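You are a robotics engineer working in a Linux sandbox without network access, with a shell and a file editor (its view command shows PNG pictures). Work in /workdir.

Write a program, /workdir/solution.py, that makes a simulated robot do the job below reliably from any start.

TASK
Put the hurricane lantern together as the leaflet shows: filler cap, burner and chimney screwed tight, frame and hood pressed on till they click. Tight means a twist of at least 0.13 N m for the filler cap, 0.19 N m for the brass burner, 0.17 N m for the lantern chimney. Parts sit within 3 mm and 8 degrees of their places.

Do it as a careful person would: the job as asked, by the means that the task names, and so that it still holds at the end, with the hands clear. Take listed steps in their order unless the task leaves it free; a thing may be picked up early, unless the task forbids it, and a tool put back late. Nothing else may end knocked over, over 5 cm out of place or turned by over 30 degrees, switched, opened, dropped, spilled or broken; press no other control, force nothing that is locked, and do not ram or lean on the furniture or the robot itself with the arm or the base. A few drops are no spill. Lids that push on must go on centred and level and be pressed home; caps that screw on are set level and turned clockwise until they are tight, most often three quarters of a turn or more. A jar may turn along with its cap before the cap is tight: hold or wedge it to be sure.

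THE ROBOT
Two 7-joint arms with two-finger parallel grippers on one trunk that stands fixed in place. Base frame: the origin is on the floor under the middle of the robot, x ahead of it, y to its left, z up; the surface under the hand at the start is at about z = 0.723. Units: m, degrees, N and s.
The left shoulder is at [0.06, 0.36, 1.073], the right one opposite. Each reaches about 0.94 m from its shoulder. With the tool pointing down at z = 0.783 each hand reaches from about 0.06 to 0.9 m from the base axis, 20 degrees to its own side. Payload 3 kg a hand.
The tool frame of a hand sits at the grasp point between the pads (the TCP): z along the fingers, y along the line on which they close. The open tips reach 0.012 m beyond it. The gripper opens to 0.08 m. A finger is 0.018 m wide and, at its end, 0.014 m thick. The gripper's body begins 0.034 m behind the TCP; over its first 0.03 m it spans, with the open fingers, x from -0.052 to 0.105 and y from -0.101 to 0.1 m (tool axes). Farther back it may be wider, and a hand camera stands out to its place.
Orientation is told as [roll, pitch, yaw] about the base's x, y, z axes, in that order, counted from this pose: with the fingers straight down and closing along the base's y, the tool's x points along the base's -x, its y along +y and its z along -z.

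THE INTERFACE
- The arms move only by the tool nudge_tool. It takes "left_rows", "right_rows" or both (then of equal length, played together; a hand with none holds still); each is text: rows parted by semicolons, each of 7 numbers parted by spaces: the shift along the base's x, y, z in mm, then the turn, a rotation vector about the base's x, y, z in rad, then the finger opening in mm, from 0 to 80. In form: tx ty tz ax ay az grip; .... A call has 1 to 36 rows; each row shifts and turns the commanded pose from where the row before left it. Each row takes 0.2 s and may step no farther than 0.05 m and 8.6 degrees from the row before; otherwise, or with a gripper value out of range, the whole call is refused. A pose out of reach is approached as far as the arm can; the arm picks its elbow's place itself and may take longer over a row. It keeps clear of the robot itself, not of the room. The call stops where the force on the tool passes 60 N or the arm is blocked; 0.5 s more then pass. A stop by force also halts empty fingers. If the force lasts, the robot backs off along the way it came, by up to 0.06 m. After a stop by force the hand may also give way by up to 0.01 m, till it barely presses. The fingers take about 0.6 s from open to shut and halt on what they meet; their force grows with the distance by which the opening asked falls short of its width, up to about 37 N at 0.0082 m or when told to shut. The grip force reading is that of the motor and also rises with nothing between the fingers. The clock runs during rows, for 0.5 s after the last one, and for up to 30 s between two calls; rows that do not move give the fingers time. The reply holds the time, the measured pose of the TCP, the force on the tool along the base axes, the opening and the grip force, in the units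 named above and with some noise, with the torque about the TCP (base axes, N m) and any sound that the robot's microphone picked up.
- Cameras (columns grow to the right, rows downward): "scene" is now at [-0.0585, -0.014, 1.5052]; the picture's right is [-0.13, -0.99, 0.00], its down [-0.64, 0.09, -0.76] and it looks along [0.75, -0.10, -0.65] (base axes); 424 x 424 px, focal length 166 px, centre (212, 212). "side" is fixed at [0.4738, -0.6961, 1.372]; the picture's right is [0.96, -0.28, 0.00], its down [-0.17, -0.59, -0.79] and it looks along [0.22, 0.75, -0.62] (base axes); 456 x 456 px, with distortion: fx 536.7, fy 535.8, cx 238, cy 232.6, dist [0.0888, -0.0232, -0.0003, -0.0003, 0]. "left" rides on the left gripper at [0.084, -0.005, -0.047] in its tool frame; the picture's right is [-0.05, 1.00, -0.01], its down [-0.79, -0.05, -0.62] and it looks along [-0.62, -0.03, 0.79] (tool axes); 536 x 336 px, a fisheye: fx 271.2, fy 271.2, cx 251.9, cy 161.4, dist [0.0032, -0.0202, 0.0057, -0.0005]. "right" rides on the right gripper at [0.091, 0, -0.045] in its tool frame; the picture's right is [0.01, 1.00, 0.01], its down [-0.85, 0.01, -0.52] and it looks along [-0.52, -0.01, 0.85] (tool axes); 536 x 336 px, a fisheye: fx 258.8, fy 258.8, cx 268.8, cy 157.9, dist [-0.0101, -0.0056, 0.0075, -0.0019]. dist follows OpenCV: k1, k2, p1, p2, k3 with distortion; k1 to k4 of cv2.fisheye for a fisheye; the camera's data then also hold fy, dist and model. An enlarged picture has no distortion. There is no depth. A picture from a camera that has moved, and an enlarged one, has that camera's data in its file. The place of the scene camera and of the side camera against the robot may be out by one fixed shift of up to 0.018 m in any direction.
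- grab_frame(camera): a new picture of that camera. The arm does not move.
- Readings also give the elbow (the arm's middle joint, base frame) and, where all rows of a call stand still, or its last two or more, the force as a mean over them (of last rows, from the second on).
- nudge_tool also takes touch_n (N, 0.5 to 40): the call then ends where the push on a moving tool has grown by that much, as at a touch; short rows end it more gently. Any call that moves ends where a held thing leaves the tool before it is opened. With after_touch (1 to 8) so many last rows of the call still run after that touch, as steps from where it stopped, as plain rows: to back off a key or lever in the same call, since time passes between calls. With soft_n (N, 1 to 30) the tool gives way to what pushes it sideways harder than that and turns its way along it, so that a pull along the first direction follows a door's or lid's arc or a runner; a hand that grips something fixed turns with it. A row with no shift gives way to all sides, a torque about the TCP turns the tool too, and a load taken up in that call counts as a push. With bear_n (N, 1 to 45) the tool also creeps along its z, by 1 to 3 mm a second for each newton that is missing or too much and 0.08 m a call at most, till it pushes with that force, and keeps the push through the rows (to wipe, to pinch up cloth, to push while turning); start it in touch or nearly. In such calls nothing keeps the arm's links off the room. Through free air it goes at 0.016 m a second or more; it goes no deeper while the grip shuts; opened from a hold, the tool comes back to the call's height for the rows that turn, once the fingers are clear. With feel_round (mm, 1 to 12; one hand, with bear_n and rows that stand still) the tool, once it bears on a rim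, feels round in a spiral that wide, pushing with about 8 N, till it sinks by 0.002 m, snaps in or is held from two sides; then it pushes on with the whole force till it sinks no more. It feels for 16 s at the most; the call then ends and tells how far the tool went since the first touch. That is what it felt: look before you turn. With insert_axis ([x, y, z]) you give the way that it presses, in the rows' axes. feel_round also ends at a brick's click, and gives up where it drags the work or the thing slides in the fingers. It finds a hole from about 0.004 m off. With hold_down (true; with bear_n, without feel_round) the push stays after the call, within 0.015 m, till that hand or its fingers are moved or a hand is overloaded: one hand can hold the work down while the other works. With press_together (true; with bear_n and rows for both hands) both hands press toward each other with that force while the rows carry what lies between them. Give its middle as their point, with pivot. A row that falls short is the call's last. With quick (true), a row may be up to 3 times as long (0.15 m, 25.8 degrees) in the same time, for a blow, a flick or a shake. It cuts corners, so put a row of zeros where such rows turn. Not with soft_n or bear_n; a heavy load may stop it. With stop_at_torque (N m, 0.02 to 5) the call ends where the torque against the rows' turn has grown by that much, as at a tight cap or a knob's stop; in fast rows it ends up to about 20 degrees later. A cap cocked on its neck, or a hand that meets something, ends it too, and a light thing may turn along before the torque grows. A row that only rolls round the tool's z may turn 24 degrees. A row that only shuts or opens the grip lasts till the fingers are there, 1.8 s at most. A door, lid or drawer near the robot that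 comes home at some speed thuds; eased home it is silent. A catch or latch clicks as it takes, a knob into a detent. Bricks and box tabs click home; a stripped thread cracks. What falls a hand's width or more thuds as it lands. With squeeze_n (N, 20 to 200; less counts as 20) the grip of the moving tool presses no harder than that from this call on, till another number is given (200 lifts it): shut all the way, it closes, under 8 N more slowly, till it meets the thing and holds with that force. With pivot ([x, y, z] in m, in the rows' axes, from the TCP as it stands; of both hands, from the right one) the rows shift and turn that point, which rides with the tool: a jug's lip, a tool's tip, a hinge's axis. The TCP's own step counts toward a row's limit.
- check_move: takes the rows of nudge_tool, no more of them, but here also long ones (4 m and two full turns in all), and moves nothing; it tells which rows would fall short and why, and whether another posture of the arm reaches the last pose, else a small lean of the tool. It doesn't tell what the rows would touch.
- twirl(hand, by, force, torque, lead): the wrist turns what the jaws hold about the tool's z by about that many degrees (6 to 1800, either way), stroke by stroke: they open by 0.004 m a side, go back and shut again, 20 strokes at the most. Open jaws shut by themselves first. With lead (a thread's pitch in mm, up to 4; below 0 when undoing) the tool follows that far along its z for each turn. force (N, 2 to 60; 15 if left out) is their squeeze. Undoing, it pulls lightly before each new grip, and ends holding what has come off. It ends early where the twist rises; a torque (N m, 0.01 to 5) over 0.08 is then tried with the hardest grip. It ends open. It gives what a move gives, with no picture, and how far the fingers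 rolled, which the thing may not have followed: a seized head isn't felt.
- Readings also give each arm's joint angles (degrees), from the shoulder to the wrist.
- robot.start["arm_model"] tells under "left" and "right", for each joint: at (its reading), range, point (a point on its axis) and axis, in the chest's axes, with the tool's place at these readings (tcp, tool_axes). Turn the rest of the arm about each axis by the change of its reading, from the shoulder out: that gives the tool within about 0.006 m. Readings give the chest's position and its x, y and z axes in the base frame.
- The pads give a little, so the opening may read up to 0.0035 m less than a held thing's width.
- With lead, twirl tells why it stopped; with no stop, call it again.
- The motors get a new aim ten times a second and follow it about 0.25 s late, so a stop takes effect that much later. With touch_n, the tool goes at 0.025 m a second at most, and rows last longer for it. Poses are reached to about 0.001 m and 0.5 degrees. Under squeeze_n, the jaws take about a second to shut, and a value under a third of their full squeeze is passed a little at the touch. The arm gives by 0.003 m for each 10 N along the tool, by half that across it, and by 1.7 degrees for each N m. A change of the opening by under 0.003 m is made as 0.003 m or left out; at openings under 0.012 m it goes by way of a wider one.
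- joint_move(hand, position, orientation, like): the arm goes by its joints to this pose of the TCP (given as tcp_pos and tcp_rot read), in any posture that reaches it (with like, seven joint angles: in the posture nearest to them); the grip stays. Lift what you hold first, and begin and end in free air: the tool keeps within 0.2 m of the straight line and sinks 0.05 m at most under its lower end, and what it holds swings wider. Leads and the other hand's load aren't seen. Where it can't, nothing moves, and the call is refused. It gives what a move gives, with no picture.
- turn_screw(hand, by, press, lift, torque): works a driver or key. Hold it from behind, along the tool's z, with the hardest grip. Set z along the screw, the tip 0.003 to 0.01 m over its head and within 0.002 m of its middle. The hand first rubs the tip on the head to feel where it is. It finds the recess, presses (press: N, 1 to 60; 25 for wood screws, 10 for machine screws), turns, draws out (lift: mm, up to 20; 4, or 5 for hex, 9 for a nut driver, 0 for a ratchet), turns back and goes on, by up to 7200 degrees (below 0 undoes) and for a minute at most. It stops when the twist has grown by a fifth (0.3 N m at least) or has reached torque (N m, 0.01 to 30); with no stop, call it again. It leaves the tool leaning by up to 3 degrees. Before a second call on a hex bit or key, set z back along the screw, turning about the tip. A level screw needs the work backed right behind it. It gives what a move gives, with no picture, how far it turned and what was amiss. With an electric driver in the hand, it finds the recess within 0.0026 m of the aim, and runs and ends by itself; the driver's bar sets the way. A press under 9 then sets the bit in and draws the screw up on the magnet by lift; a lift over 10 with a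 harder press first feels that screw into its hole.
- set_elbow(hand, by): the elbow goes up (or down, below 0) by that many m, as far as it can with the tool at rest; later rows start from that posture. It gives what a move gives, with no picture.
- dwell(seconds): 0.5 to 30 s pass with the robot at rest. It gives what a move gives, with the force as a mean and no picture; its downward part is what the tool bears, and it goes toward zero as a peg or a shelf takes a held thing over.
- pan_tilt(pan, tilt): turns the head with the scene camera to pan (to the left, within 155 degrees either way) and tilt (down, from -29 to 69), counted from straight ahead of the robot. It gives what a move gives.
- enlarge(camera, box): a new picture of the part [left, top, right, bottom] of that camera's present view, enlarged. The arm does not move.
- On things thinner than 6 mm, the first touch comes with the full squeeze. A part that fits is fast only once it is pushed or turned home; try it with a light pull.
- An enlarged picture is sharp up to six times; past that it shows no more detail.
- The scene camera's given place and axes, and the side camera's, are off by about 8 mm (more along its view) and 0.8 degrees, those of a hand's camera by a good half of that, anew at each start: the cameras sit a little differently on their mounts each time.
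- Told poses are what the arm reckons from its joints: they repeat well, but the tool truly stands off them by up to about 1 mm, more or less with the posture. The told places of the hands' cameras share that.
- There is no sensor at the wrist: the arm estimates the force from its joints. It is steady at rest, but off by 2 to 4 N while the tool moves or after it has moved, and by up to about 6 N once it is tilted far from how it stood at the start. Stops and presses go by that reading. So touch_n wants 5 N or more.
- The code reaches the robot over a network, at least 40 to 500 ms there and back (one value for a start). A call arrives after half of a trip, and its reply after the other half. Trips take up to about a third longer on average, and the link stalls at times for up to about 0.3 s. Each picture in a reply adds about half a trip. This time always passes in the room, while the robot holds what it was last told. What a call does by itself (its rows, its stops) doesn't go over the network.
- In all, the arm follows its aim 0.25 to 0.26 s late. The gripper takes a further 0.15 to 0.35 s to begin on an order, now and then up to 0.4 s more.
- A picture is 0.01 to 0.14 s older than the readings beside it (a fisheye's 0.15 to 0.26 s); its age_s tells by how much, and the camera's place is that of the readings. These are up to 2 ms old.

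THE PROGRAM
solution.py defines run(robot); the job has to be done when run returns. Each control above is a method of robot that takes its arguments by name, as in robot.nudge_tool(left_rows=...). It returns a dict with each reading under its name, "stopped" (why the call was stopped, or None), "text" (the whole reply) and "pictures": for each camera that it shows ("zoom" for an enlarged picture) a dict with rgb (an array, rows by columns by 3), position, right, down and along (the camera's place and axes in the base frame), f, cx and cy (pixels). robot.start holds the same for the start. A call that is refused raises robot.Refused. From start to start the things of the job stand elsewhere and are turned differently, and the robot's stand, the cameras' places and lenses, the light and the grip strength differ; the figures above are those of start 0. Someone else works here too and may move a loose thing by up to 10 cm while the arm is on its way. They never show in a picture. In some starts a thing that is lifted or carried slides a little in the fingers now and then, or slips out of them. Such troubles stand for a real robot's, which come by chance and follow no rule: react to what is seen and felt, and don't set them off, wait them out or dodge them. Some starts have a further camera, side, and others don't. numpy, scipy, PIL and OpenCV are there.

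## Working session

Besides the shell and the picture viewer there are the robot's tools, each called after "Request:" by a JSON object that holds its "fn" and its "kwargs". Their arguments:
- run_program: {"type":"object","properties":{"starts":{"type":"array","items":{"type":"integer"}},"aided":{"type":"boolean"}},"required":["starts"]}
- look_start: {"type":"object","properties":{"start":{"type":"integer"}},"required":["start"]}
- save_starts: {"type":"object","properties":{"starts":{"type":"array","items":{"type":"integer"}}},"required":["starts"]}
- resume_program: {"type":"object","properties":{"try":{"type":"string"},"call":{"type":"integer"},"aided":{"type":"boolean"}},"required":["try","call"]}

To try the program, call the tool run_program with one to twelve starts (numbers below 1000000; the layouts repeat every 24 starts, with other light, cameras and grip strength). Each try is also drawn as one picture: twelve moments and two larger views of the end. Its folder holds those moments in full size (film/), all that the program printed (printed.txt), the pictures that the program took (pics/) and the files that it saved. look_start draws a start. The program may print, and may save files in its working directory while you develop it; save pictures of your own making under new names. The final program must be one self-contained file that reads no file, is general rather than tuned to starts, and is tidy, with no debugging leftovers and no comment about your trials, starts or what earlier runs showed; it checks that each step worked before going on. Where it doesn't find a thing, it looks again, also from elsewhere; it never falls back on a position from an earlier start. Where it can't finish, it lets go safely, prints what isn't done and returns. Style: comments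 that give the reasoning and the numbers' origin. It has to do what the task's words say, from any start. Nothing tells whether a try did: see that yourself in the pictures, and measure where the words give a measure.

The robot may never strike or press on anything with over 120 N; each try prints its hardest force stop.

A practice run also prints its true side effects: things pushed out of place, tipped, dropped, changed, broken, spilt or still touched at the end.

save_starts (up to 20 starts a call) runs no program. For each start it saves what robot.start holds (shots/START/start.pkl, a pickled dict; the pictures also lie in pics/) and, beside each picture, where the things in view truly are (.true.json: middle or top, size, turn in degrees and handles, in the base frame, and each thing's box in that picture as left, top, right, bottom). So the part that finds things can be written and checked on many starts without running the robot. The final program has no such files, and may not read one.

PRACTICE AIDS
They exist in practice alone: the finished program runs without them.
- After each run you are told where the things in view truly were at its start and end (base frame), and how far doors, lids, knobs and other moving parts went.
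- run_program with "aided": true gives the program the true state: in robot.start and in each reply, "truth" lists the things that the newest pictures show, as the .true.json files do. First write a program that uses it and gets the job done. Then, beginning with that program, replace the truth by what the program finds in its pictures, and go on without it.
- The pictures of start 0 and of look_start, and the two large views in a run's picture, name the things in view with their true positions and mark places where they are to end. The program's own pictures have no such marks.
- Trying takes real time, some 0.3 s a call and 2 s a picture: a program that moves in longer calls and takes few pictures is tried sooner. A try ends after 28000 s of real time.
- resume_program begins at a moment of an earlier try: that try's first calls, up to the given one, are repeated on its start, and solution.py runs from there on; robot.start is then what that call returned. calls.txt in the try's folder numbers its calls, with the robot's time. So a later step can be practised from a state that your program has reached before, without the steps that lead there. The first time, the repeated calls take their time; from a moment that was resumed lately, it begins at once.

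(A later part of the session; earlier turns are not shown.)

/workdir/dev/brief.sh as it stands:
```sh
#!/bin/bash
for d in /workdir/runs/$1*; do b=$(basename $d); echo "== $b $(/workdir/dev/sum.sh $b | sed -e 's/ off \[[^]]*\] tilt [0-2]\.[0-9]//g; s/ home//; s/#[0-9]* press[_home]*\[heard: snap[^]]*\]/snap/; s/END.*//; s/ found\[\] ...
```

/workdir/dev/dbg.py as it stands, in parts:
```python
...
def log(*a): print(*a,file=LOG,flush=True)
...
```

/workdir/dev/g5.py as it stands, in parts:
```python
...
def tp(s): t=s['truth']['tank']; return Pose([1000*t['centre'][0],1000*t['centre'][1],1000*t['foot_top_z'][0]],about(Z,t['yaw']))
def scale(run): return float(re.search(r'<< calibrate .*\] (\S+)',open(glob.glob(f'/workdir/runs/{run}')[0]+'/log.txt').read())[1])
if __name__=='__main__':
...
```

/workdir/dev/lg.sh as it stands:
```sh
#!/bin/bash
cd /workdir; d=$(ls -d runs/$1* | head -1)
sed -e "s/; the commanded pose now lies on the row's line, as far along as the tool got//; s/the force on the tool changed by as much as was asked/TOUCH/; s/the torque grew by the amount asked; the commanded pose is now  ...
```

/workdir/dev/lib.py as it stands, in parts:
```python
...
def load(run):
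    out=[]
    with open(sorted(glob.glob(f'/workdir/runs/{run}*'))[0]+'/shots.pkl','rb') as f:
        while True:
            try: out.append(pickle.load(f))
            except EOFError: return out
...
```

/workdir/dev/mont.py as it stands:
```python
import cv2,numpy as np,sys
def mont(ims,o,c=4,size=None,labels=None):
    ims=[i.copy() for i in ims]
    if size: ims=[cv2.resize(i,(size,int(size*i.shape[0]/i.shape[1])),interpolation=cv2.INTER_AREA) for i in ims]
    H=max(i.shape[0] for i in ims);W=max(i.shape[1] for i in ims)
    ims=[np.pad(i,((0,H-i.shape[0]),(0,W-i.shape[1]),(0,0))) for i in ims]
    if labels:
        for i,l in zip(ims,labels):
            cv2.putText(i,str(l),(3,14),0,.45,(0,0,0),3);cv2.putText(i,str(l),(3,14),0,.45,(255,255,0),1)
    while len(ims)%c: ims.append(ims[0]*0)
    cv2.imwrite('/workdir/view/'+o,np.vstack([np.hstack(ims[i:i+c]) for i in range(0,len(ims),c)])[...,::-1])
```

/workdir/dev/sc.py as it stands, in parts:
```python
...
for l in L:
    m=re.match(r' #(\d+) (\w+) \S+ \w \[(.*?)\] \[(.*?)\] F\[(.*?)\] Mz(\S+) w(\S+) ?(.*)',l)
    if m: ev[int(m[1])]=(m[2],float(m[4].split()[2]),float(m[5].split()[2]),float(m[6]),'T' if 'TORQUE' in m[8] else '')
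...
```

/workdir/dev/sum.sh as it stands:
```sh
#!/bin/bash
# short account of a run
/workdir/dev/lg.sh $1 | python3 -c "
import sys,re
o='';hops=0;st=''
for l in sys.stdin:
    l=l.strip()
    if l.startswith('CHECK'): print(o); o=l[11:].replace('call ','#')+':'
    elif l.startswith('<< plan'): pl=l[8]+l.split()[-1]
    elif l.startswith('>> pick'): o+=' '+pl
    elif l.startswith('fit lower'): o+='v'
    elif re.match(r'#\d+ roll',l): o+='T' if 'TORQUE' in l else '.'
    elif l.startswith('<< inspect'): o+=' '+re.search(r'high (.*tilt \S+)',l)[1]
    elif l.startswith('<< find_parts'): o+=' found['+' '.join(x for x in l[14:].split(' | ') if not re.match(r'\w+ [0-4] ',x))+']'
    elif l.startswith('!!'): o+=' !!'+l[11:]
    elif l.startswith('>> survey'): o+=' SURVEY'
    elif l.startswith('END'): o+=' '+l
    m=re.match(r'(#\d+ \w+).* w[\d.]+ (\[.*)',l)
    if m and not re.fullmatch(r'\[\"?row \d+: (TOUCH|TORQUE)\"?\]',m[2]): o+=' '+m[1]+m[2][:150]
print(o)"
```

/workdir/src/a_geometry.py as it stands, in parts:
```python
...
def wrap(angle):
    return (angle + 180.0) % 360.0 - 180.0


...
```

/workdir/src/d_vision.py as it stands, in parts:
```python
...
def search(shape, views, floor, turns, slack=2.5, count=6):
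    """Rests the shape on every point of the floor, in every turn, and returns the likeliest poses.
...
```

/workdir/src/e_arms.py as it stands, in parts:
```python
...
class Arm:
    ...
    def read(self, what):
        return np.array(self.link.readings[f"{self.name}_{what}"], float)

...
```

```bash
cd /workdir/dev && ./brief.sh 026
```

```text
== 026_start0 burner #149: l0vvv.......T..T.TTT
cone #284: l0 !!pick it has been moved T:cone [828, 37, 753] y-46 t0 z[729, 777] SURVEY l20v
chimney #450: l0vv..........TTT
== 026_start1 chimney #415: l30 #423 pick[the left forearm leant on something, up to 51 N, hardest press of base, trunk or arm so far: 51 N] #424 pick[the left forearm leant on something, up to 50 N, hardest press of base, trunk or arm so far: 51 N] !!pick it is not in the fingers as it should be T:chimney [870, 151, 748] y-127 t0 z[732, 764] #425 ease[the left forearm leant on something, up to 44 N, hardest press of base, trunk o
hood #600: #601 travel[hardest press of base, trunk or arm so far: 51 N] #603 travel[hardest press of base, trunk or arm so far: 51 N] l0 #605 travel[hardest press of base, trunk or arm so far: 51 N] #607 pick[hardest press of base, trunk or arm so far: 51 N] #608 pick[hardest press of base, trunk or arm so far: 51 N] #609 pick[hardest press of base, trunk or arm so far: 51 N] #610 pick[hardest press of base, trunk o
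== 026_start11 frame #342: r72v !!insert the lantern is not where it was seen T:frame [752, 162, 836] y102 t0 z[779, 893] SURVEY missing off [-116.4 -247.9 -27.6] tilt 73.9 r72v !!insert the lantern is not where it was seen T:frame [751, 164, 837] y102 t0 z[780, 894] SURVEY missing off [-115.8 -246.2 -28.] tilt 74.4 r72v !!insert the lantern is not where it was seen T:frame [752, 163, 838] y101 t0 z[781, 895] 
== 026_start12 cap #64: l0vT...TT askew SURVEY found[cap none]...T.TT home
frame #438: !!plan no hand can get at it T:frame [697, -58, 748] y145 t74 z[699, 796] SURVEY l85v !!insert the lantern is not where it was seen T:frame [680, 111, 849] y-11 t1 z[788, 911] SURVEY missing off [-17.8 -212. -28.4] tilt 74.7 l85v !!insert the lantern is not where it was seen T:frame [682, 104, 849] y-11 t3 z[786, 911] 
== 026_start13 wick #277: l60 !!pick it has been moved T:wick [765, 455, 724] y-174 t85 z[712, 736] SURVEY !!plan no hand can get at it T:wick [765, 455, 724] y-174 t85 z[712, 736] SURVEY !!plan no hand can get at it T:wick [765, 455, 724] y-174 t85 z[712, 736] 
== 026_start2 tank #1: found[guard 10 t1/0] r10
globe #320: r10vv
guard #353: r0 !!pick it has been moved T:guard [846, -232, 755] y-88 t0 z[729, 781] SURVEY r0v
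== 026_start22 globe #301: l10vvvvv
== 026_start5 hood #464: l0 !!pick it has been moved T:hood [564, 6, 740] y-72 t0 z[726, 754] SURVEY l0v snap 
== 026_start7 
== 026_start9 globe #318: r0vv
chimney #409: l0vvvvvvvvvvvv..........TTT
```

```bash
cd /workdir && ls runs/026_start7 runs/026_start7/* | head -60; for r in runs/025_* runs/026_*; do echo $r $(grep "<< calibrate" $r/log.txt | head -1 | sed 's/.*\] //') $(grep "<< inspect cap" $r/log.txt | tail -1| cut -c 16-); done
```

```text
runs/026_start7/calls.txt
runs/026_start7/ck_burner.pkl
runs/026_start7/ck_cap.pkl
runs/026_start7/ck_chimney.pkl
runs/026_start7/ck_cone.pkl
runs/026_start7/ck_frame.pkl
runs/026_start7/ck_globe.pkl
runs/026_start7/ck_guard.pkl
runs/026_start7/ck_hood.pkl
runs/026_start7/ck_plate.pkl
runs/026_start7/ck_tank.pkl
runs/026_start7/ck_wick.pkl
runs/026_start7/film.png
runs/026_start7/fits.pkl
runs/026_start7/log.txt
runs/026_start7/printed.txt
runs/026_start7/shots.pkl
runs/026_start7/solution.py

runs/026_start7:
calls.txt
ck_burner.pkl
ck_cap.pkl
ck_chimney.pkl
ck_cone.pkl
ck_frame.pkl
ck_globe.pkl
ck_guard.pkl
ck_hood.pkl
ck_plate.pkl
ck_tank.pkl
ck_wick.pkl
film
film.png
fits.pkl
log.txt
pics
printed.txt
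shots.pkl
solution.py

runs/026_start7/film:
00_0s.png
01_41s.png
02_77s.png
03_143s.png
04_210s.png
05_302s.png
06_462s.png
07_647s.png
08_845s.png
09_986s.png
10_1154s.png
11_1300s.png

runs/026_start7/pics:
000_left.json
000_left.png
000_right.json
000_right.png
runs/025_start10 0.9769 high home off [-0. -0.1 0.5] tilt 0.3 T:tank [708, 48, 757] y-91 t0 z[734, 779] | T:cap [668, 49, 773] y166 t0 z[766, 780]
runs/025_start13 1.0345 high home off [0.1 0. 0.3] tilt 0.0 T:tank [769, 160, 749] y-87 t0 z[725, 774] | T:cap [727, 158, 766] y-105 t0 z[759, 774]
runs/025_start22 0.9718 high home off [-0.1 -0.2 0.6] tilt 1.4 T:tank [683, 163, 759] y-68 t0 z[736, 782] | T:cap [646, 148, 775] y78 t0 z[768, 782]
runs/025_start3 0.9819 high home off [ 0. -0.3 0.5] tilt 0.9 T:tank [723, 73, 758] y-91 t0 z[735, 781] | T:cap [682, 74, 774] y45 t0 z[767, 781]
runs/025_start4 0.9920 high home off [-0.1 -0.2 0.5] tilt 0.8 T:tank [681, 192, 750] y-80 t0 z[727, 773] | T:cap [641, 185, 766] y-49 t0 z[759, 773]
runs/025_start6 0.9877 high home off [-0. -0. 0.8] tilt 0.5 T:tank [743, 82, 749] y-83 t0 z[726, 772] | T:cap [703, 77, 765] y0 t0 z[758, 772]
runs/026_start0 0.9837 high home off [-0.1 -0.1 0.4] tilt 0.2 T:tank [709, 0, 752] y-97 t0 z[729, 775] | T:cap [669, 5, 768] y-154 t0 z[761, 775]
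runs/026_start1 0.9704 high home off [-0.2 -0.2 0.7] tilt 0.8 T:tank [681, 22, 755] y-120 t0 z[732, 778] | T:cap [646, 42, 771] y-63 t0 z[764, 778]
runs/026_start11 0.9734 high home off [-0.1 -0.1 0.7] tilt 1.0 T:tank [733, 169, 745] y-81 t0 z[722, 768] | T:cap [693, 163, 761] y113 t0 z[754, 768]
runs/026_start12 1.0393 high home off [0.4 0.1 1.2] tilt 1.2 T:tank [685, 107, 753] y177 t0 z[728, 777] | T:cap [687, 150, 771] y-22 t0 z[763, 778]
runs/026_start13 1.0354 high home off [0. 0. 1.] tilt 0.7 T:tank [770, 164, 749] y-81 t0 z[725, 774] | T:cap [728, 157, 766] y-38 t0 z[759, 774]
runs/026_start2 1.0489 high home off [-0. 0.2 0.3] tilt 1.0 T:tank [709, 1, 755] y-88 t0 z[730, 779] | T:cap [666, -1, 772] y72 t0 z[764, 779]
runs/026_start22 0.9701 high home off [-0.1 -0.2 1.9] tilt 1.2 T:tank [691, 152, 759] y-86 t0 z[736, 782] | T:cap [651, 149, 776] y-111 t0 z[769, 783]
runs/026_start5 0.9744 high home off [-0. -0.2 0.5] tilt 0.6 T:tank [650, 177, 755] y-77 t0 z[733, 778] | T:cap [611, 168, 771] y-14 t0 z[764, 778]
runs/026_start7 1.0306 high home off [ 0.1 -0.1 1.4] tilt 0.4 T:tank [713, 108, 757] y-117 t0 z[733, 781] | T:cap [675, 128, 775] y-134 t0 z[768, 782]
runs/026_start9 0.9754 high home off [-0.1 -0. 1. ] tilt 0.3 T:tank [699, 48, 746] y-109 t0 z[723, 769] | T:cap [661, 61, 762] y123 t0 z[755, 769]
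```

```bash
cd /workdir/dev && ./lg.sh 026_start12 | sed -n '/CHECKPOINT cap/,/CHECKPOINT burner/p' | cut -c1-170 | sed -n '12,75p'
```

```text
 #69 travel t147/1.5 l [563.5 295.9 756.7] [0.1 0. -0.1] F[-0.8 2. -2.3] Mz0.03 w38.2 
 fit pick cap [563.4 295.8 720.8] d [-0. -0.2 0.5] tilt 0.0 sup 0.73 err[0.4 -0.2 -0.2] t0
 #71 pick t148/0.7 l [563.5 295.9 756.8] [0.1 0. -0.1] F[-0.9 2. -2.3] Mz0.04 w38.2 
 #72 pick t150/1.2 l [563.4 295.8 738.] [0.1 0. -0.1] F[-1. 2. -0.8] Mz0.07 w38.2 
 #73 pick t152/0.9 l [563.3 295.8 738.] [0.1 0. -0.1] F[-0.9 2. -0.7] Mz0.07 w22.6 
 #74 pick t153/1.7 l [563.8 295.7 757.9] [0.1 0. -0.1] F[0.3 1.1 -3.8] Mz-0.04 w22.6 
 fit check_hold cap [564. 295.7 740.8] d [0.1 -0. 0.1] tilt 0.1 sup 0.76 err[-0. -0.3 -0.2] t0
 fit check_hold cap [564.2 295.7 740.7] d [0.3 -0. -0.] tilt 0.3 sup 0.75 err[0.2 -0.3 -0.4] t0
>> insert cap (218s)
 #76 travel t157/3.3 l [687.9 154.9 798.3] [0. 0.3 -19.1] F[0.2 1.5 -2.9] Mz0.07 w22.6 
 fit check_hold cap [688.1 154.5 781.6] d [0.1 -0.3 0.4] tilt 0.1 sup 0.76 err[0.1 -0.5 -0.5] t0
 fit check_hold cap [688.1 154.5 781.6] d [0.1 -0.4 0.4] tilt 0.1 sup 0.75 err[0.1 -0.5 -0.5] t0
 fit lower tank [730. 163.3 728.2] d [-0.1 0.1 0.6] tilt 0.0 yaw -79.2 sup 0.62 err[0. -0.7 0.2] t0
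 #79 lower t159/1.5 l [687.9 154.9 790.3] [0. 0.3 -19.6] F[1.8 0.9 -1.6] Mz0.0 w22.6 
 #80 lower t161/4.0 l [688.1 155.4 782.1] [0. 0.2 -19.5] F[0.3 2.1 2.4] Mz0.15 w22.3 
 #81 ease t163/3.0 l [688.1 155.4 782.1] [0. 0.2 -19.6] F[1. 1.6 -1.6] Mz0.15 w37.4 
 #82 release t164/1.1 l [687.9 155.4 807.2] [0. 0.2 -19.5] F[1.7 0.4 -3.1] Mz0.05 w37.4 
>> screw cap (233s)
 #83 travel t170/2.9 l [688. 154.8 806.7] [0. -0.1 64.7] F[1.7 -1.4 -1.2] Mz0.06 w32.4 
 #84 screw t173/4.3 l [687.7 155.1 781.1] [0.1 -0.1 64.6] F[1.8 0.1 -0.3] Mz0.14 w22.1 
 #85 press t175/3.6 l [687.8 155. 779.8] [-0.7 -0.3 64.4] F[4.2 0.4 17.2] Mz0.02 w21.8 
 #86 press t176/2.7 l [687.4 155.1 776.8] [-0.7 -0.3 64.3] F[2.1 1. 18.6] Mz0.0 w21.8 
 #87 press t177/3.0 l [687.4 155.1 776.6] [-1. -0.3 64.3] F[2.3 0.5 25.3] Mz-0.02 w21.8 
 #88 roll t180/10.8 l [686.1 155.7 774.4] [0. -0.4 -3.3] F[-1.1 0.2 -2.4] Mz0.11 w21.6 [row 10: TORQUE]
 #89 press t182/6.1 l [686.1 155.5 774.4] [0. -0.7 -3.4] F[-1.4 1.2 24.4] Mz0.1 w21.6 
 #90 roll t185/9.4 l [685.5 154.4 774.4] [-0.1 -0.9 -9.5] F[0.3 -1.7 23.4] Mz0.15 w21.6 
 #91 ease t187/6.0 l [685.5 154.3 774.5] [0. -0.7 -9.6] F[-1. -0.3 -2.6] Mz-0.01 w32.4 
 fit follow_swing tank [729.3 152.5 728.2] d [-1.3 0.4 0.] tilt 0.0 yaw -91.7 sup 0.55 err[0.3 -0.5 0.2] t0
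 #93 screw t189/2.3 l [685.1 154. 798.6] [0. -0.7 -9.6] F[0.7 0.5 -3.6] Mz0.04 w32.4 
 #94 travel t192/1.5 l [722.4 152. 879.6] [0. -0.3 -42.2] F[0.3 2.2 -2.5] Mz0.12 w79.9 
 #96 travel t195/1.8 l [726.4 146.9 880.2] [-0.3 -0.1 7.7] F[-0.7 2.3 -1.1] Mz-0.03 w79.9 
 fit measure_lantern ? [728.2 152.3 728.3] d [-1.1 -0.2 0.1] tilt 0.0 sup 0.77 
 fit measure_lantern tank [728.6 152.2 727.7] d [0.4 -0.1 -0.5] tilt 0.0 yaw -92.3 sup 0.63 err[-0.4 -0.8 -0.3] t0
 #98 travel t199/2.3 l [686.2 153.4 805.8] [-0.2 0. 51.3] F[1.4 0.6 0.8] Mz0.04 w32.4 
 #99 screw t202/2.9 l [686. 153. 780.5] [-0.1 0.1 51.9] F[1.3 0.3 -2.7] Mz0.04 w22.6 
 #100 press t204/4.5 l [685.7 153.3 776.2] [-0.9 -0.2 51.8] F[2.9 -1.3 18.4] Mz0.04 w21.6 
 #101 press t205/4.2 l [685.6 153.3 776.1] [-1. -0.4 51.8] F[3.6 -0.7 27.1] Mz0.07 w21.6 
 #102 roll t207/6.4 l [685.6 153.4 776.] [-0.9 -0.4 45.8] F[0. 0.5 28.6] Mz0.09 w21.6 
 #103 ease t209/5.4 l [685.9 153.2 775.3] [-0.8 -0.4 45.8] F[1.4 0.6 -1.9] Mz0.07 w32.4 
 fit follow_swing tank [730.8 151.9 727.7] d [2.2 -0.3 0.] tilt 0.0 yaw -90.5 sup 0.54 err[0.8 -0.1 -0.3] t0
 #105 screw t212/2.6 l [689. 151.3 780.4] [0.1 0.1 53.6] F[1.6 0. -2.1] Mz0.18 w21.8 
 #106 press t214/4.4 l [688.6 151.7 778.5] [-0.7 -0.3 53.6] F[2.5 0.2 24.5] Mz0.18 w21.6 
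 #107 press t215/3.3 l [688.3 151.9 774.1] [-0.4 -0.1 53.6] F[5.3 -1.6 22.3] Mz0.24 w21.6 
 #108 press t216/3.9 l [688.3 151.9 774.1] [-0.4 -0.1 53.6] F[3.6 -1. 28.1] Mz0.24 w21.6 
 #109 roll t220/16.5 l [686.2 151.6 774.2] [0. -0.3 -46.2] F[-0.6 0.9 29.6] Mz0.29 w21.6 
 #110 ease t222/5.9 l [686.4 151.7 774.4] [0. -0.2 -46.3] F[1.8 0.4 0.6] Mz0.06 w32.6 
 fit follow_swing tank [690.5 108.3 727.7] d [0.6 -1.3 0.] tilt 0.0 yaw -175.3 sup 0.56 err[0.5 -0.7 -0.3] t0
 #112 screw t224/2.6 l [686.3 151. 798.1] [0. -0.3 -46.3] F[-0.4 1.3 -2.4] Mz0.08 w32.4 
 #113 travel t227/1.4 l [684.3 108.1 878.7] [0.3 0. -46.7] F[0.8 2.3 -1.6] Mz0.13 w79.9 
 #115 travel t230/1.7 l [685.9 103.1 878.9] [0. 0. 3.2] F[-0.1 0.4 -3.2] Mz0.14 w79.9 
 fit measure_lantern ? [689.9 109.1 728.3] d [-0.6 0.9 0.6] tilt 0.0 sup 0.78 
 fit measure_lantern tank [690.2 109.1 728.] d [0.3 -0.1 -0.3] tilt 0.0 yaw -175.9 sup 0.65 err[0.2 0.1 0.] t0
 #117 travel t234/2.4 l [687.7 152.1 804.6] [-0.1 0. -31.9] F[-0.9 0.7 -1.7] Mz0.14 w32.6 
 #118 screw t237/3.0 l [687.2 151.9 779.8] [-0.1 0. -31.9] F[0. 0.9 0.7] Mz0.16 w22.3 
 #119 press t239/5.6 l [686.5 152.3 774.1] [0. -0.9 -31.9] F[1.9 3.4 27.5] Mz0.18 w21.6 
 #120 press t241/5.4 l [686.5 152.3 774.1] [0. -1. -31.9] F[0.9 3.4 38.4] Mz0.18 w21.6 
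 #121 roll t242/4.5 l [687.4 152.4 774.5] [0. -0.9 -33.5] F[1.2 1.5 3.7] Mz0.23 w21.6 [row 3: TORQUE]
 #122 press t244/7.2 l [687. 152.1 774.5] [0. -1.1 -33.6] F[2.7 1.3 36.] Mz0.25 w21.6 
 #123 roll t245/3.6 l [687.9 152. 774.5] [0. -1.1 -34.4] F[1. 2.2 5.2] Mz0.25 w21.6 [row 3: TORQUE]
 #124 ease t246/4.4 l [687.7 151.9 774.2] [-0.1 -1.2 -34.4] F[2.2 2.3 5.1] Mz0.2 w32.4 
 fit follow_swing tank [690.7 107.1 728.] d [0.6 -2. 0.] tilt 0.0 yaw -176.3 sup 0.56 err[-0.3 -0.9 0.] t0
 #126 screw t248/2.6 l [686.9 152.4 798.3] [0. -1.1 -34.4] F[0.3 1.6 -2.7] Mz0.05 w32.6 
>> inspect cap (406s)
 #127 travel t251/1.4 l [684.2 107.8 879.] [-0.1 -0.1 -46.5] F[-2.1 1.4 -3.9] Mz-0.06 w79.9 
```

```bash
cd /workdir/dev && ./lg.sh 026_start7 | sed -n '/CHECKPOINT cap/,/CHECKPOINT burner/p' | cut -c1-150 | sed -n '/>> screw/,$p' | grep -v "travel\|fit measure" | head -80
```

```text
>> screw cap (232s)
 #84 screw t197/3.9 l [680.7 133.9 784.5] [0.1 -0.2 63.4] F[2.5 2.3 -0.6] Mz0.01 w22.3 
 #85 press t199/4.3 l [680.8 133.8 784.] [-0.5 -0.2 63.3] F[4.1 1.1 21.9] Mz0.03 w22.3 
 #86 roll t204/10.7 l [679.6 132.7 780.1] [0.2 -0.8 -36.5] F[4.3 -2.3 14.1] Mz0.18 w22.0 
 #87 ease t206/3.8 l [679.9 132.8 779.1] [0.2 -0.8 -36.3] F[2.9 2.1 0.2] Mz0.14 w32.8 
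 fit follow_swing tank [721.1 139.6 731.5] d [-1.5 0.6 0.] tilt 0.0 yaw -81.4 sup 0.56 err[0.1 0.6 -1.5] t0
 #89 screw t210/2.9 l [679.3 132.4 784.2] [0. -0.1 63.1] F[1.5 0.5 -1.2] Mz0.1 w22.3 
 #90 press t212/4.0 l [679.3 132.6 781.3] [-0.6 -0.2 63.] F[-0.1 -0.5 16.1] Mz0.08 w22.0 
 #91 press t214/3.3 l [679.3 133. 779.8] [-0.7 -0.2 63.] F[3.1 -0.1 22.1] Mz-0.08 w21.6 
 #92 roll t218/9.5 l [678.4 132.9 779.2] [-0.2 -0.8 5.6] F[1.1 1.5 2.] Mz0.05 w21.2 [row 8: TORQUE]
 #93 press t220/4.9 l [678.5 133. 779.1] [-0.2 -1.3 5.5] F[0.8 0.8 21.1] Mz0.0 w21.2 
 #94 roll t223/7.6 l [678.6 133.3 779.] [-0.3 -1.4 -0.3] F[0.5 1.4 20.3] Mz0.14 w21.2 
 #95 ease t225/5.4 l [679.6 134. 778.] [-0.2 -1.3 -0.3] F[2.7 1.4 0.5] Mz0.15 w32.4 
 fit follow_swing tank [721.8 140.5 731.5] d [0.6 1. 0.] tilt 0.0 yaw -79.5 sup 0.56 err[-0.2 0.5 -1.5] t0
 #97 screw t230/2.9 l [680.8 133.3 783.7] [0.1 -0.4 64.6] F[2. -0.4 -0.4] Mz0.17 w22.3 
 #98 press t232/3.8 l [680.7 133.4 782.5] [-0.6 -0.2 64.5] F[2.5 -0.8 22.4] Mz0.05 w22.3 
 #99 roll t236/9.4 l [680.3 133.4 780.8] [0.4 -1. -35.2] F[4.7 3. 17.2] Mz0.21 w22.7 
 #100 ease t238/4.8 l [680.4 133.5 780.7] [0.3 -0.9 -35.2] F[1.6 1.8 -0.9] Mz0.17 w32.8 
 fit follow_swing tank [722.4 140.8 731.5] d [0.6 0.3 0.] tilt 0.0 yaw -80.4 sup 0.56 err[-0.6 0.8 -1.5] t0
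 #102 screw t242/3.4 l [681.2 134.3 782.8] [0. 0. 63.6] F[3. 2.3 0.] Mz0.07 w22.3 
 #103 press t244/4.0 l [681.2 134.3 780.5] [-0.7 0. 63.6] F[5.2 0.6 19.2] Mz0.12 w22.0 
 #104 press t246/4.3 l [681.1 134.5 778.4] [-0.7 0. 63.6] F[3.2 0.7 20.9] Mz0.13 w21.2 
 #105 press t247/4.3 l [681. 134.5 778.4] [-0.8 0. 63.6] F[3.7 1.2 25.9] Mz0.14 w21.2 
 #106 roll t252/12.8 l [679.1 132.1 777.5] [0. -1. -36.2] F[-0.1 -0.5 23.1] Mz0.23 w21.6 
 #107 ease t254/6.3 l [679.2 132.9 777.6] [0. -0.9 -36.3] F[2.1 1.7 0.] Mz0.08 w32.4 
 fit follow_swing tank [720.4 133. 731.5] d [-2.6 -1.2 0.] tilt 0.0 yaw -89.6 sup 0.54 err[0.4 1. -1.5] t0
 #109 screw t257/3.2 l [680.1 132.7 801.5] [0. -1. -36.3] F[1.2 2.7 -0.1] Mz0.0 w32.4 
 #115 screw t272/2.7 l [677.8 131.8 782.3] [0.2 -0.1 54.6] F[2.2 -0.3 -0.4] Mz0.13 w21.2 
 #116 press t274/5.1 l [677.7 132.1 780.9] [-0.7 -0.3 54.7] F[2.9 1. 26.2] Mz0.17 w21.2 
 #117 press t276/3.8 l [677.7 132.1 780.5] [-0.8 -0.3 54.7] F[0.9 1.8 30.4] Mz0.17 w21.2 
 #118 roll t278/6.2 l [677.7 132.3 779.9] [-0.8 -0.4 48.5] F[0.8 0. 28.5] Mz0.12 w21.2 
 #119 ease t281/5.8 l [677.7 132.4 779.] [-0.8 -0.3 48.6] F[1.2 1.4 0.3] Mz0.18 w32.4 
 fit follow_swing tank [720.8 132.9 731.3] d [0.7 0.7 0.] tilt 0.0 yaw -88.9 sup 0.51 err[0.8 0.9 -1.7] t0
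 #121 screw t284/2.8 l [678.2 132.1 781.6] [0.1 -0.1 55.1] F[2.6 0.6 1.1] Mz-0.02 w21.6 
 #122 press t287/5.3 l [678.3 132.2 780.3] [-0.7 -0.4 55.1] F[2.7 0.7 29.1] Mz-0.05 w21.2 
 #123 roll t292/17.0 l [678.2 132.8 778.6] [0.4 -0.9 -44.8] F[3.8 0.3 21.1] Mz0.13 w21.6 
 #124 ease t295/6.2 l [677.7 133.7 777.5] [0.3 -0.8 -44.8] F[1.4 1.4 -1.8] Mz0.16 w32.4 
 fit follow_swing tank [721.1 132.9 731.3] d [0.3 -0. 0.] tilt 0.0 yaw -89.9 sup 0.49 err[0.1 0.9 -1.7] t0
 #126 screw t299/3.8 l [678.2 133.3 781.] [0.1 -0.3 54.2] F[-0.1 1.6 -0.7] Mz0.13 w22.0 
 #127 press t302/6.5 l [677.9 132.9 777.5] [-0.5 -0.3 54.2] F[5.5 0.3 18.5] Mz0.04 w21.2 
 #128 press t303/9.3 l [677.7 132.7 777.4] [-0.5 -0.2 54.3] F[1.1 1.3 24.5] Mz0.1 w21.2 
 #129 press t305/7.5 l [677.8 132.6 777.4] [-0.4 -0.2 54.3] F[-2.7 2. 39.2] Mz0.13 w21.2 
 #130 press t307/8.4 l [677.8 132.5 777.5] [-0.5 -0.3 54.3] F[3.3 0.9 26.9] Mz0.04 w21.2 
 #131 roll t309/8.2 l [677.7 131.3 777.3] [-0.4 -0.1 27.7] F[2.5 1.7 1.4] Mz0.08 w21.2 [row 4: TORQUE]
 #132 press t311/7.5 l [677.2 130.8 777.2] [-0.5 -0.4 27.8] F[-4.9 1.4 36.5] Mz0.13 w21.2 
 #133 press t312/7.6 l [676.9 130.6 777.3] [-0.5 -0.3 27.8] F[0.5 0.6 25.9] Mz0.03 w21.2 
 #134 press t314/7.0 l [676.4 130. 777.2] [-0.6 -0.4 27.8] F[-0.9 1.3 27.2] Mz-0.03 w21.2 
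 #135 roll t315/6.4 l [676.3 129.9 777.3] [-0.4 -0.2 26.7] F[0.9 2.2 3.1] Mz0.14 w21.2 [row 3: TORQUE]
 #136 press t318/6.5 l [676.3 129.9 777.3] [-0.5 -0.3 26.7] F[-0.9 1.9 27.3] Mz0.15 w21.2 
 #137 roll t321/13.5 l [675.6 128.9 777.2] [-0.6 -0.6 21.] F[-1.6 0.7 27.8] Mz0.19 w21.2 
 #138 ease t324/10.3 l [676.4 128.8 777.6] [-0.5 -0.4 20.9] F[1. 3.8 1.8] Mz0.03 w32.4 
 fit follow_swing tank [714.2 110. 731.3] d [-0.1 0.2 0.] tilt 0.0 yaw -115.9 sup 0.57 err[0.2 -0. -1.7] t0
 #140 screw t327/3.0 l [675.9 129.3 802.] [-0.6 -0.4 20.9] F[2. 2.3 -1.5] Mz0.02 w32.4 
 #146 screw t342/3.2 l [676.6 127.9 781.3] [-0.2 0. 27.9] F[1.1 1.8 0.] Mz0.08 w21.6 
 #147 press t345/5.3 l [676.4 128.2 779.4] [-1. -0.7 27.9] F[3. 1.9 30.4] Mz0.02 w21.2 
 #148 press t346/3.8 l [676.1 128.2 777.4] [-0.6 -0.5 27.8] F[2.6 0.1 33.] Mz0.05 w21.6 
 #149 press t348/6.0 l [675.8 128.1 777.4] [-0.5 -0.4 27.9] F[2.1 -0.6 41.8] Mz0.04 w21.2 
 #150 press t350/8.0 l [675.6 127.7 777.4] [-0.5 -0.4 28.] F[-3.6 1.4 41.1] Mz0.2 w21.2 
 #151 press t351/7.2 l [675.7 127.3 777.5] [-0.5 -0.3 28.] F[1.1 -1.3 35.9] Mz0.13 w21.2 
 #152 roll t353/8.1 l [675.5 127.3 777.5] [-0.4 -0.2 25.8] F[-0.3 2.9 3.8] Mz0.05 w21.2 [row 3: TORQUE]
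 #153 press t355/9.2 l [675.4 126.8 777.4] [-0.6 -0.6 25.8] F[-1.3 2.7 39.8] Mz0.08 w21.2 
 #154 roll t356/6.4 l [676.2 126.6 777.4] [-0.5 -0.4 24.8] F[1.4 4.4 5.1] Mz0.12 w21.2 [row 3: TORQUE]
 #155 ease t358/4.9 l [675.8 126.2 777.6] [-0.5 -0.4 24.8] F[3.5 2.8 3.5] Mz0.07 w32.4 
 fit follow_swing tank [713.4 108.8 731.3] d [-0.3 -1.3 0.] tilt 0.0 yaw -116.3 sup 0.52 err[0.4 0.8 -1.7] t0
 #157 screw t362/3.2 l [675.3 127.2 801.7] [-0.5 -0.4 24.8] F[2.6 1.2 -0.3] Mz0.05 w32.4 
>> inspect cap (612s)
 fit inspect cap [674.7 127.5 765.8] d [0.1 -0.1 1.4] tilt 0.4 sup 0.70 err[-0.3 -0.4 -2.3] t0
 fit inspect cap [674.7 127.5 765.8] d [0.1 -0.1 -3.6] tilt 0.4 sup 0.70 err[-0.3 -0.4 -2.3] t0
 fit inspect cap [674.7 127.5 765.8] d [0.1 -0.1 -10.5] tilt 0.4 sup 0.70 err[-0.3 -0.4 -2.3] t0
<< inspect cap high home off [0.1 -0.1 1.4] tilt 0.4 T:tank [713, 108, 757] y-117 t0 z[733, 781] | T:cap [675, 128, 775] y-134 t0 z[768, 782]
 #162 assemble t374/1.8 {seconds: 0.5} 
CHECKPOINT burner call 162
```

```bash
cd /workdir/dev && cat > sl.py <<'EOF'
# slide of the pads per stroke: sl.py part RUN...
from lib import *
import subprocess
part=sys.argv[1]
for d in sys.argv[2:]:
    run=d.split('/')[-1]; L=subprocess.run(['./lg.sh',run],capture_output=True,text=True).stdout
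    sc=float(re.search(r'<< calibrate .*\] (\S+)',L)[1])
    if '>> screw '+part not in L: continue
    L=L[L.index('>> screw '+part):]; L=L[:L.index('>> inspect')] if '>> inspect' in L else L
    o=[];tz=None
    for l in L.split('\n'):
        m=re.match(r' #(\d+) (\w+) \S+ \w \[(.*?)\] \[(.*?)\] F\[(.*?)\] Mz(\S+) w(\S+) ?(.*)',l)
        if m:
            z=float(m[3].split()[2]); F=float(m[5].split()[2])
            if m[2]=='screw': z0=z;F0=F;first=True;zp=z;Fp=0
            if m[2]=='press' and first: zp=z;Fp=F-F0
            if m[2]=='roll': first=False
            if m[2]=='ease': o.append('%.0fN %.1f/%.1f'%(Fp,z0-zp,z0-z)); ze=z
        m=re.match(r' fit follow_swing \S+ \[(.*?)\]',l)
        if m: tz=float(m[1].split()[2])
    base={'cap':31.9,'burner':31.9,'chimney':140.8}[part]
    print(run,'clear %.1f'%(ze-12-tz-base*sc),' '.join(o[:3]),'..',' '.join(o[-3:]))
EOF
for p in cap burner chimney; do echo $p; python3 sl.py $p ../runs/025_* ../runs/026_*; done
```

```text
cap
burner
chimneyTraceback (most recent call last):
  File "/workdir/dev/sl.py", line 22, in <module>
    print(run,'clear %.1f'%(ze-12-tz-base*sc),' '.join(o[:3]),'..',' '.join(o[-3:]))
                            ~~~~~^~~
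TypeError: unsupported operand type(s) for -: 'float' and 'NoneType'
Traceback (most recent call last):
  File "/workdir/dev/sl.py", line 22, in <module>
    print(run,'clear %.1f'%(ze-12-tz-base*sc),' '.join(o[:3]),'..',' '.join(o[-3:]))
                            ~~~~~^~~
TypeError: unsupported operand type(s) for -: 'float' and 'NoneType'
Traceback (most recent call last):
  File "/workdir/dev/sl.py", line 22, in <module>
    print(run,'clear %.1f'%(ze-12-tz-base*sc),' '.join(o[:3]),'..',' '.join(o[-3:]))
                            ~~~~~^~~
TypeError: unsupported operand type(s) for -: 'float' and 'NoneType'
```

```bash
cd /workdir/dev && sed -i 's/ fit follow_swing / fit (?:follow_swing|screw) /' sl.py && for p in cap burner chimney; do echo $p; python3 sl.py $p ../runs/025_* ../runs/026_*; done
```

```text
cap
025_start10 clear 3.7 14N 0.1/1.9 15N 0.1/1.8 17N 0.0/1.9 .. 17N 0.1/0.9 14N 0.1/0.5 15N 0.0/0.6
025_start13 clear 5.0 16N 0.1/2.2 16N 0.1/1.8 16N 0.1/2.1 .. 16N 0.0/1.8 16N 0.0/0.1 15N 0.1/0.1
025_start22 clear 2.0 16N 0.2/1.1 18N 0.2/0.8 16N 0.2/0.9 .. 19N 0.1/2.2 17N 0.2/3.2 18N 0.1/1.7
025_start3 clear 4.2 16N 0.0/1.2 16N 0.2/2.0 14N 0.1/2.7 .. 15N 0.2/0.8 15N 0.2/2.3 16N 0.2/1.4
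025_start4 clear 4.9 20N 0.2/0.9 19N 0.2/1.1 19N 0.1/0.9 .. 20N 0.1/0.1 20N 0.1/2.4 16N 0.2/0.5
025_start6 clear 3.3 15N 0.1/0.9 16N 0.1/1.7 14N 0.1/1.7 .. 16N 0.1/1.8 16N 0.1/1.4 14N 0.1/0.9
026_start0 clear 3.9 23N 0.2/2.4 22N 0.1/1.4 22N 0.2/2.2 .. 23N 0.2/1.8 26N 0.0/0.1 30N 0.3/0.7
026_start1 clear 3.7 22N 0.2/2.2 21N 0.2/2.0 22N 0.1/1.0 .. 25N 0.5/2.2 21N 0.2/2.6 29N 0.1/1.4
026_start11 clear 2.1 22N 0.1/0.8 24N 0.2/1.0 26N 0.0/0.3 .. 22N 0.2/0.5 23N 0.2/2.5 24N 0.1/2.5
026_start12 clear 1.0 26N 4.5/6.6 30N 4.4/5.2 30N 6.3/6.0 .. 30N 4.4/5.2 30N 6.3/6.0 38N 5.7/5.6
026_start13 clear 3.6 27N 0.2/1.2 22N 0.1/0.9 23N 0.1/0.8 .. 22N 0.2/0.6 25N 0.2/1.1 28N 0.2/1.4
026_start2 clear 2.8 23N 0.0/0.6 23N 0.1/1.9 23N 0.1/2.3 .. 24N 0.1/1.7 21N 0.0/1.7 23N 0.1/1.7
026_start22 clear 1.2 24N 0.0/1.6 28N 0.9/1.3 31N 2.0/3.9 .. 29N 1.9/4.4 28N 1.8/4.1 27N 0.4/2.9
026_start5 clear 2.9 28N 0.2/1.4 25N 0.1/1.4 26N 0.1/1.6 .. 28N 0.2/1.9 27N 0.1/1.7 25N 0.1/0.9
026_start7 clear 1.4 22N 0.5/5.4 23N 4.4/6.2 23N 1.2/3.0 .. 28N 1.3/4.1 28N 3.5/3.4 36N 3.8/3.7
026_start9 clear 4.2 22N 0.1/0.7 23N 0.1/0.4 24N 0.1/0.9 .. 26N 0.1/0.6 26N 0.1/0.6 30N 0.1/1.1
burner
025_start10 clear 5.9 15N 0.0/0.6 16N 0.0/0.4 16N 0.0/1.3 .. 16N 0.1/0.2 16N 0.1/0.8 20N 0.1/0.3
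025_start13 clear 4.4 15N 0.1/1.2 15N 0.1/0.9 15N 0.0/1.0 .. 15N 0.0/0.7 15N 0.0/0.9 14N 0.0/1.8
025_start22 clear 4.8 17N 0.1/0.9 18N 0.0/0.4 17N 0.1/1.9 .. 21N 0.2/0.6 32N 1.6/2.3 39N 2.5/2.9
025_start3 clear 3.7 15N 0.1/2.8 18N 0.4/2.0 15N 0.3/1.0 .. 15N 0.1/0.2 15N 0.2/2.3 15N 0.2/2.5
025_start4 clear 5.6 17N 0.1/0.5 17N 0.2/2.2 15N 0.1/2.2 .. 17N 0.2/1.2 18N 0.1/1.5 17N 0.2/0.6
025_start6 clear 6.0 15N 0.1/0.5 15N 0.1/1.1 15N 0.0/1.3 .. 15N 0.1/0.4 18N 0.1/0.9 15N 0.1/0.3
026_start0 clear 6.6 24N 0.5/2.6 24N 0.1/1.8 24N 0.3/2.3 .. 25N 0.2/1.4 22N 0.2/1.0 24N 0.1/0.2
026_start1 clear 5.2 25N 0.2/0.7 22N 0.1/0.5 22N 0.1/0.4 .. 22N 0.1/0.2 21N 0.1/0.6 26N 0.6/0.9
026_start11 clear 3.9 22N 0.1/1.6 22N 0.1/0.8 23N 0.1/1.6 .. 22N 0.1/1.7 21N 0.1/2.1 25N 0.2/1.2
026_start12 clear 2.0 23N 0.5/1.0 24N 0.6/2.7 22N 0.3/2.7 .. 24N 4.6/6.0 22N 3.6/5.7 26N 2.6/3.5
026_start13 clear 3.4 24N 0.2/1.2 26N 0.2/1.2 24N 0.2/1.2 .. 24N 0.2/1.1 24N 0.1/1.1 23N 0.3/2.2
026_start2 clear 5.9 23N 0.3/1.4 22N 0.1/1.2 24N 0.2/2.0 .. 22N 0.1/1.5 22N 0.1/0.0 24N 0.2/0.5
026_start22 clear 2.0 25N 0.3/1.6 23N 0.1/0.7 22N 0.2/2.2 .. 23N 0.2/2.2 23N 0.3/2.0 23N 0.2/4.0
026_start5 clear 5.5 26N 0.1/0.5 26N 0.1/0.7 25N 0.0/0.6 .. 25N 0.1/0.5 24N 0.1/1.0 22N 0.0/0.1
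026_start7 clear 5.2 22N 0.2/1.7 25N 3.7/4.8 21N 0.2/2.0 .. 23N 1.8/3.5 22N 1.9/4.1 22N 0.1/0.3
026_start9 clear 5.8 22N 0.1/0.7 22N 0.0/1.1 23N 0.1/1.6 .. 21N 0.1/1.3 22N 0.1/1.5 22N 0.1/-0.1
chimney
025_start10 clear 11.4 19N 0.2/1.4 16N 0.0/1.2 17N 0.1/0.4 .. 15N 0.0/0.3 14N 0.0/0.4 19N 0.1/0.3
025_start4 clear 11.4 14N 0.2/0.7 18N 0.1/0.5 15N 0.1/0.2 .. 15N 0.2/0.9 15N 0.1/1.6 22N 0.1/0.3
025_start6 clear 9.6 19N 0.0/0.5 17N 0.2/0.8 14N 0.1/0.8 .. 15N 0.1/2.8 15N 0.1/0.7 24N 0.3/1.9
026_start0 clear 10.9 24N 0.4/1.3 24N 0.7/1.5 25N 0.3/1.3 .. 25N 0.3/2.2 26N 0.2/2.1 24N 0.1/0.8
026_start1 clear 10.9 22N 0.0/0.5 26N 0.4/0.7 26N 0.2/0.7 .. 25N 0.1/1.5 21N 0.2/1.8 22N 0.0/0.4
026_start2 clear 10.0 23N 0.3/2.3 24N 0.3/2.0 23N 0.3/0.5 .. 21N 0.2/0.8 24N 0.1/1.2 24N 0.3/1.8
026_start22 clear 8.7 22N 0.3/1.0 21N 0.2/1.4 24N 0.1/0.5 .. 26N 0.2/2.0 29N 0.8/2.5 30N 0.1/1.9
026_start5 clear 11.3 22N 0.1/0.6 24N 0.0/0.6 24N 0.1/0.8 .. 24N 0.1/1.8 23N 0.1/0.5 24N 0.1/0.3
026_start7 clear 9.7 22N 1.6/2.9 24N 0.3/2.2 24N 1.0/2.8 .. 22N 0.2/1.1 24N 1.6/3.2 23N 1.4/2.3
026_start9 clear 11.7 23N 0.1/0.6 24N 0.1/0.4 24N 0.1/0.6 .. 24N 0.1/0.5 23N -0.1/0.3 24N 0.1/0.3
```

```bash
cd /workdir/dev && cat > tot.py <<'EOF'
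# total true turn of each thread: tot.py RUN...
from lib import *
for d in sys.argv[1:]:
    run=d.rstrip('/').split('/')[-1]; S=load(run); o=[run]
    sc=float(re.search(r'<< calibrate .*\] (\S+)',open(f'../runs/{run}/log.txt').read())[1]); o.append('%.3f'%sc)
    for part in('cap','burner','chimney'):
        A=[s['truth'] for s in S if s['part']==part and s['truth'][part]]
        k=[i for i,s in enumerate([s for s in S if s['part']==part and s['truth'][part]]) if s['tag'].startswith('lower')]
        if not k: continue
        A=A[k[-1]:]; rel=[t['tank']['yaw']-t[part]['yaw'] for t in A]; z=[1000*(t[part]['foot_top_z'][0]-t['tank']['foot_top_z'][0]) for t in A]
        B=S[-1]['truth']; h=lambda t:1000*np.mean([*t['foot_top_z'],t['centre'][2]])
        o.append('| %s %4.0f z %.1f>%.1f mid %.1f'%(part,wrap(np.diff(rel)).sum(),z[min(1,len(z)-1)]/sc,z[-1]/sc,(h(A[-1][part])-h(A[-1]['tank']))/sc))
    print(*o)
EOF
python3 tot.py ../runs/025_* ../runs/026_*; python3 -c "
from lib import *
print(load('026_start7')[-1]['truth']['cap'])"
```

```text
025_start10 0.977 | cap  771 z 36.9>32.8 mid 16.7 | burner 1105 z 37.9>32.8 mid 24.2 | chimney  989 z 146.4>141.3 mid 133.8
025_start13 1.034 | cap  750 z 35.8>32.9 mid 16.4 | burner 1061 z 37.7>32.9 mid 24.5
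025_start22 0.972 | cap  591 z 36.0>32.9 mid 16.5 | burner  578 z 39.1>39.1 mid 27.8
025_start3 0.982 | cap  628 z 35.6>32.6 mid 16.3 | burner 1307 z 38.7>32.6 mid 24.4
025_start4 0.992 | cap  631 z 35.3>32.3 mid 16.1 | burner 1267 z 38.3>32.3 mid 24.2 | chimney  975 z 145.2>141.1 mid 134.1
025_start6 0.988 | cap  858 z 36.4>32.4 mid 16.2 | burner 1102 z 38.5>32.4 mid 24.3 | chimney  900 z 145.8>141.7 mid 134.7
026_start0 0.984 | cap  708 z 35.6>32.5 mid 16.3 | burner  929 z 36.6>32.5 mid 24.4 | chimney 1019 z 145.4>141.3 mid 133.5
026_start1 0.970 | cap  731 z 36.1>33.0 mid 16.5 | burner 1102 z 38.1>33.0 mid 24.4 | chimney 1003 z 146.3>141.2 mid 134.0
026_start11 0.973 | cap  695 z 36.0>32.9 mid 16.4 | burner  961 z 38.0>32.9 mid 24.7
026_start12 1.039 | cap  401 z 35.6>33.7 mid 17.3 | burner  901 z 36.6>32.7 mid 24.4
026_start13 1.035 | cap  748 z 35.7>32.8 mid 16.4 | burner 1063 z 37.7>32.8 mid 24.5
026_start2 1.049 | cap  875 z 37.2>32.4 mid 16.2 | burner 1019 z 37.2>32.4 mid 24.2 | chimney  931 z 145.9>141.1 mid 133.8
026_start22 0.970 | cap  386 z 36.1>34.0 mid 17.5 | burner 1206 z 39.2>33.0 mid 24.4 | chimney  925 z 146.4>141.2 mid 134.0
026_start5 0.974 | cap  608 z 34.9>31.8 mid 16.1 | burner 1076 z 36.9>31.8 mid 24.3 | chimney  908 z 145.7>141.6 mid 134.4
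026_start7 1.031 | cap  434 z 34.9>34.0 mid 17.5 | burner 1109 z 37.8>32.0 mid 24.3 | chimney  911 z 145.5>141.7 mid 134.2
026_start9 0.975 | cap  706 z 36.9>32.8 mid 16.4 | burner  968 z 37.9>32.8 mid 24.6 | chimney 1048 z 146.6>141.5 mid 134.3
{'name': 'filler cap', 'centre': [0.663, 0.124, 0.775], 'size': [0.024, 0.024, 0.015], 'yaw': -137.0, 'tilt': 0, 'foot_top_z': [0.768, 0.782]}
```

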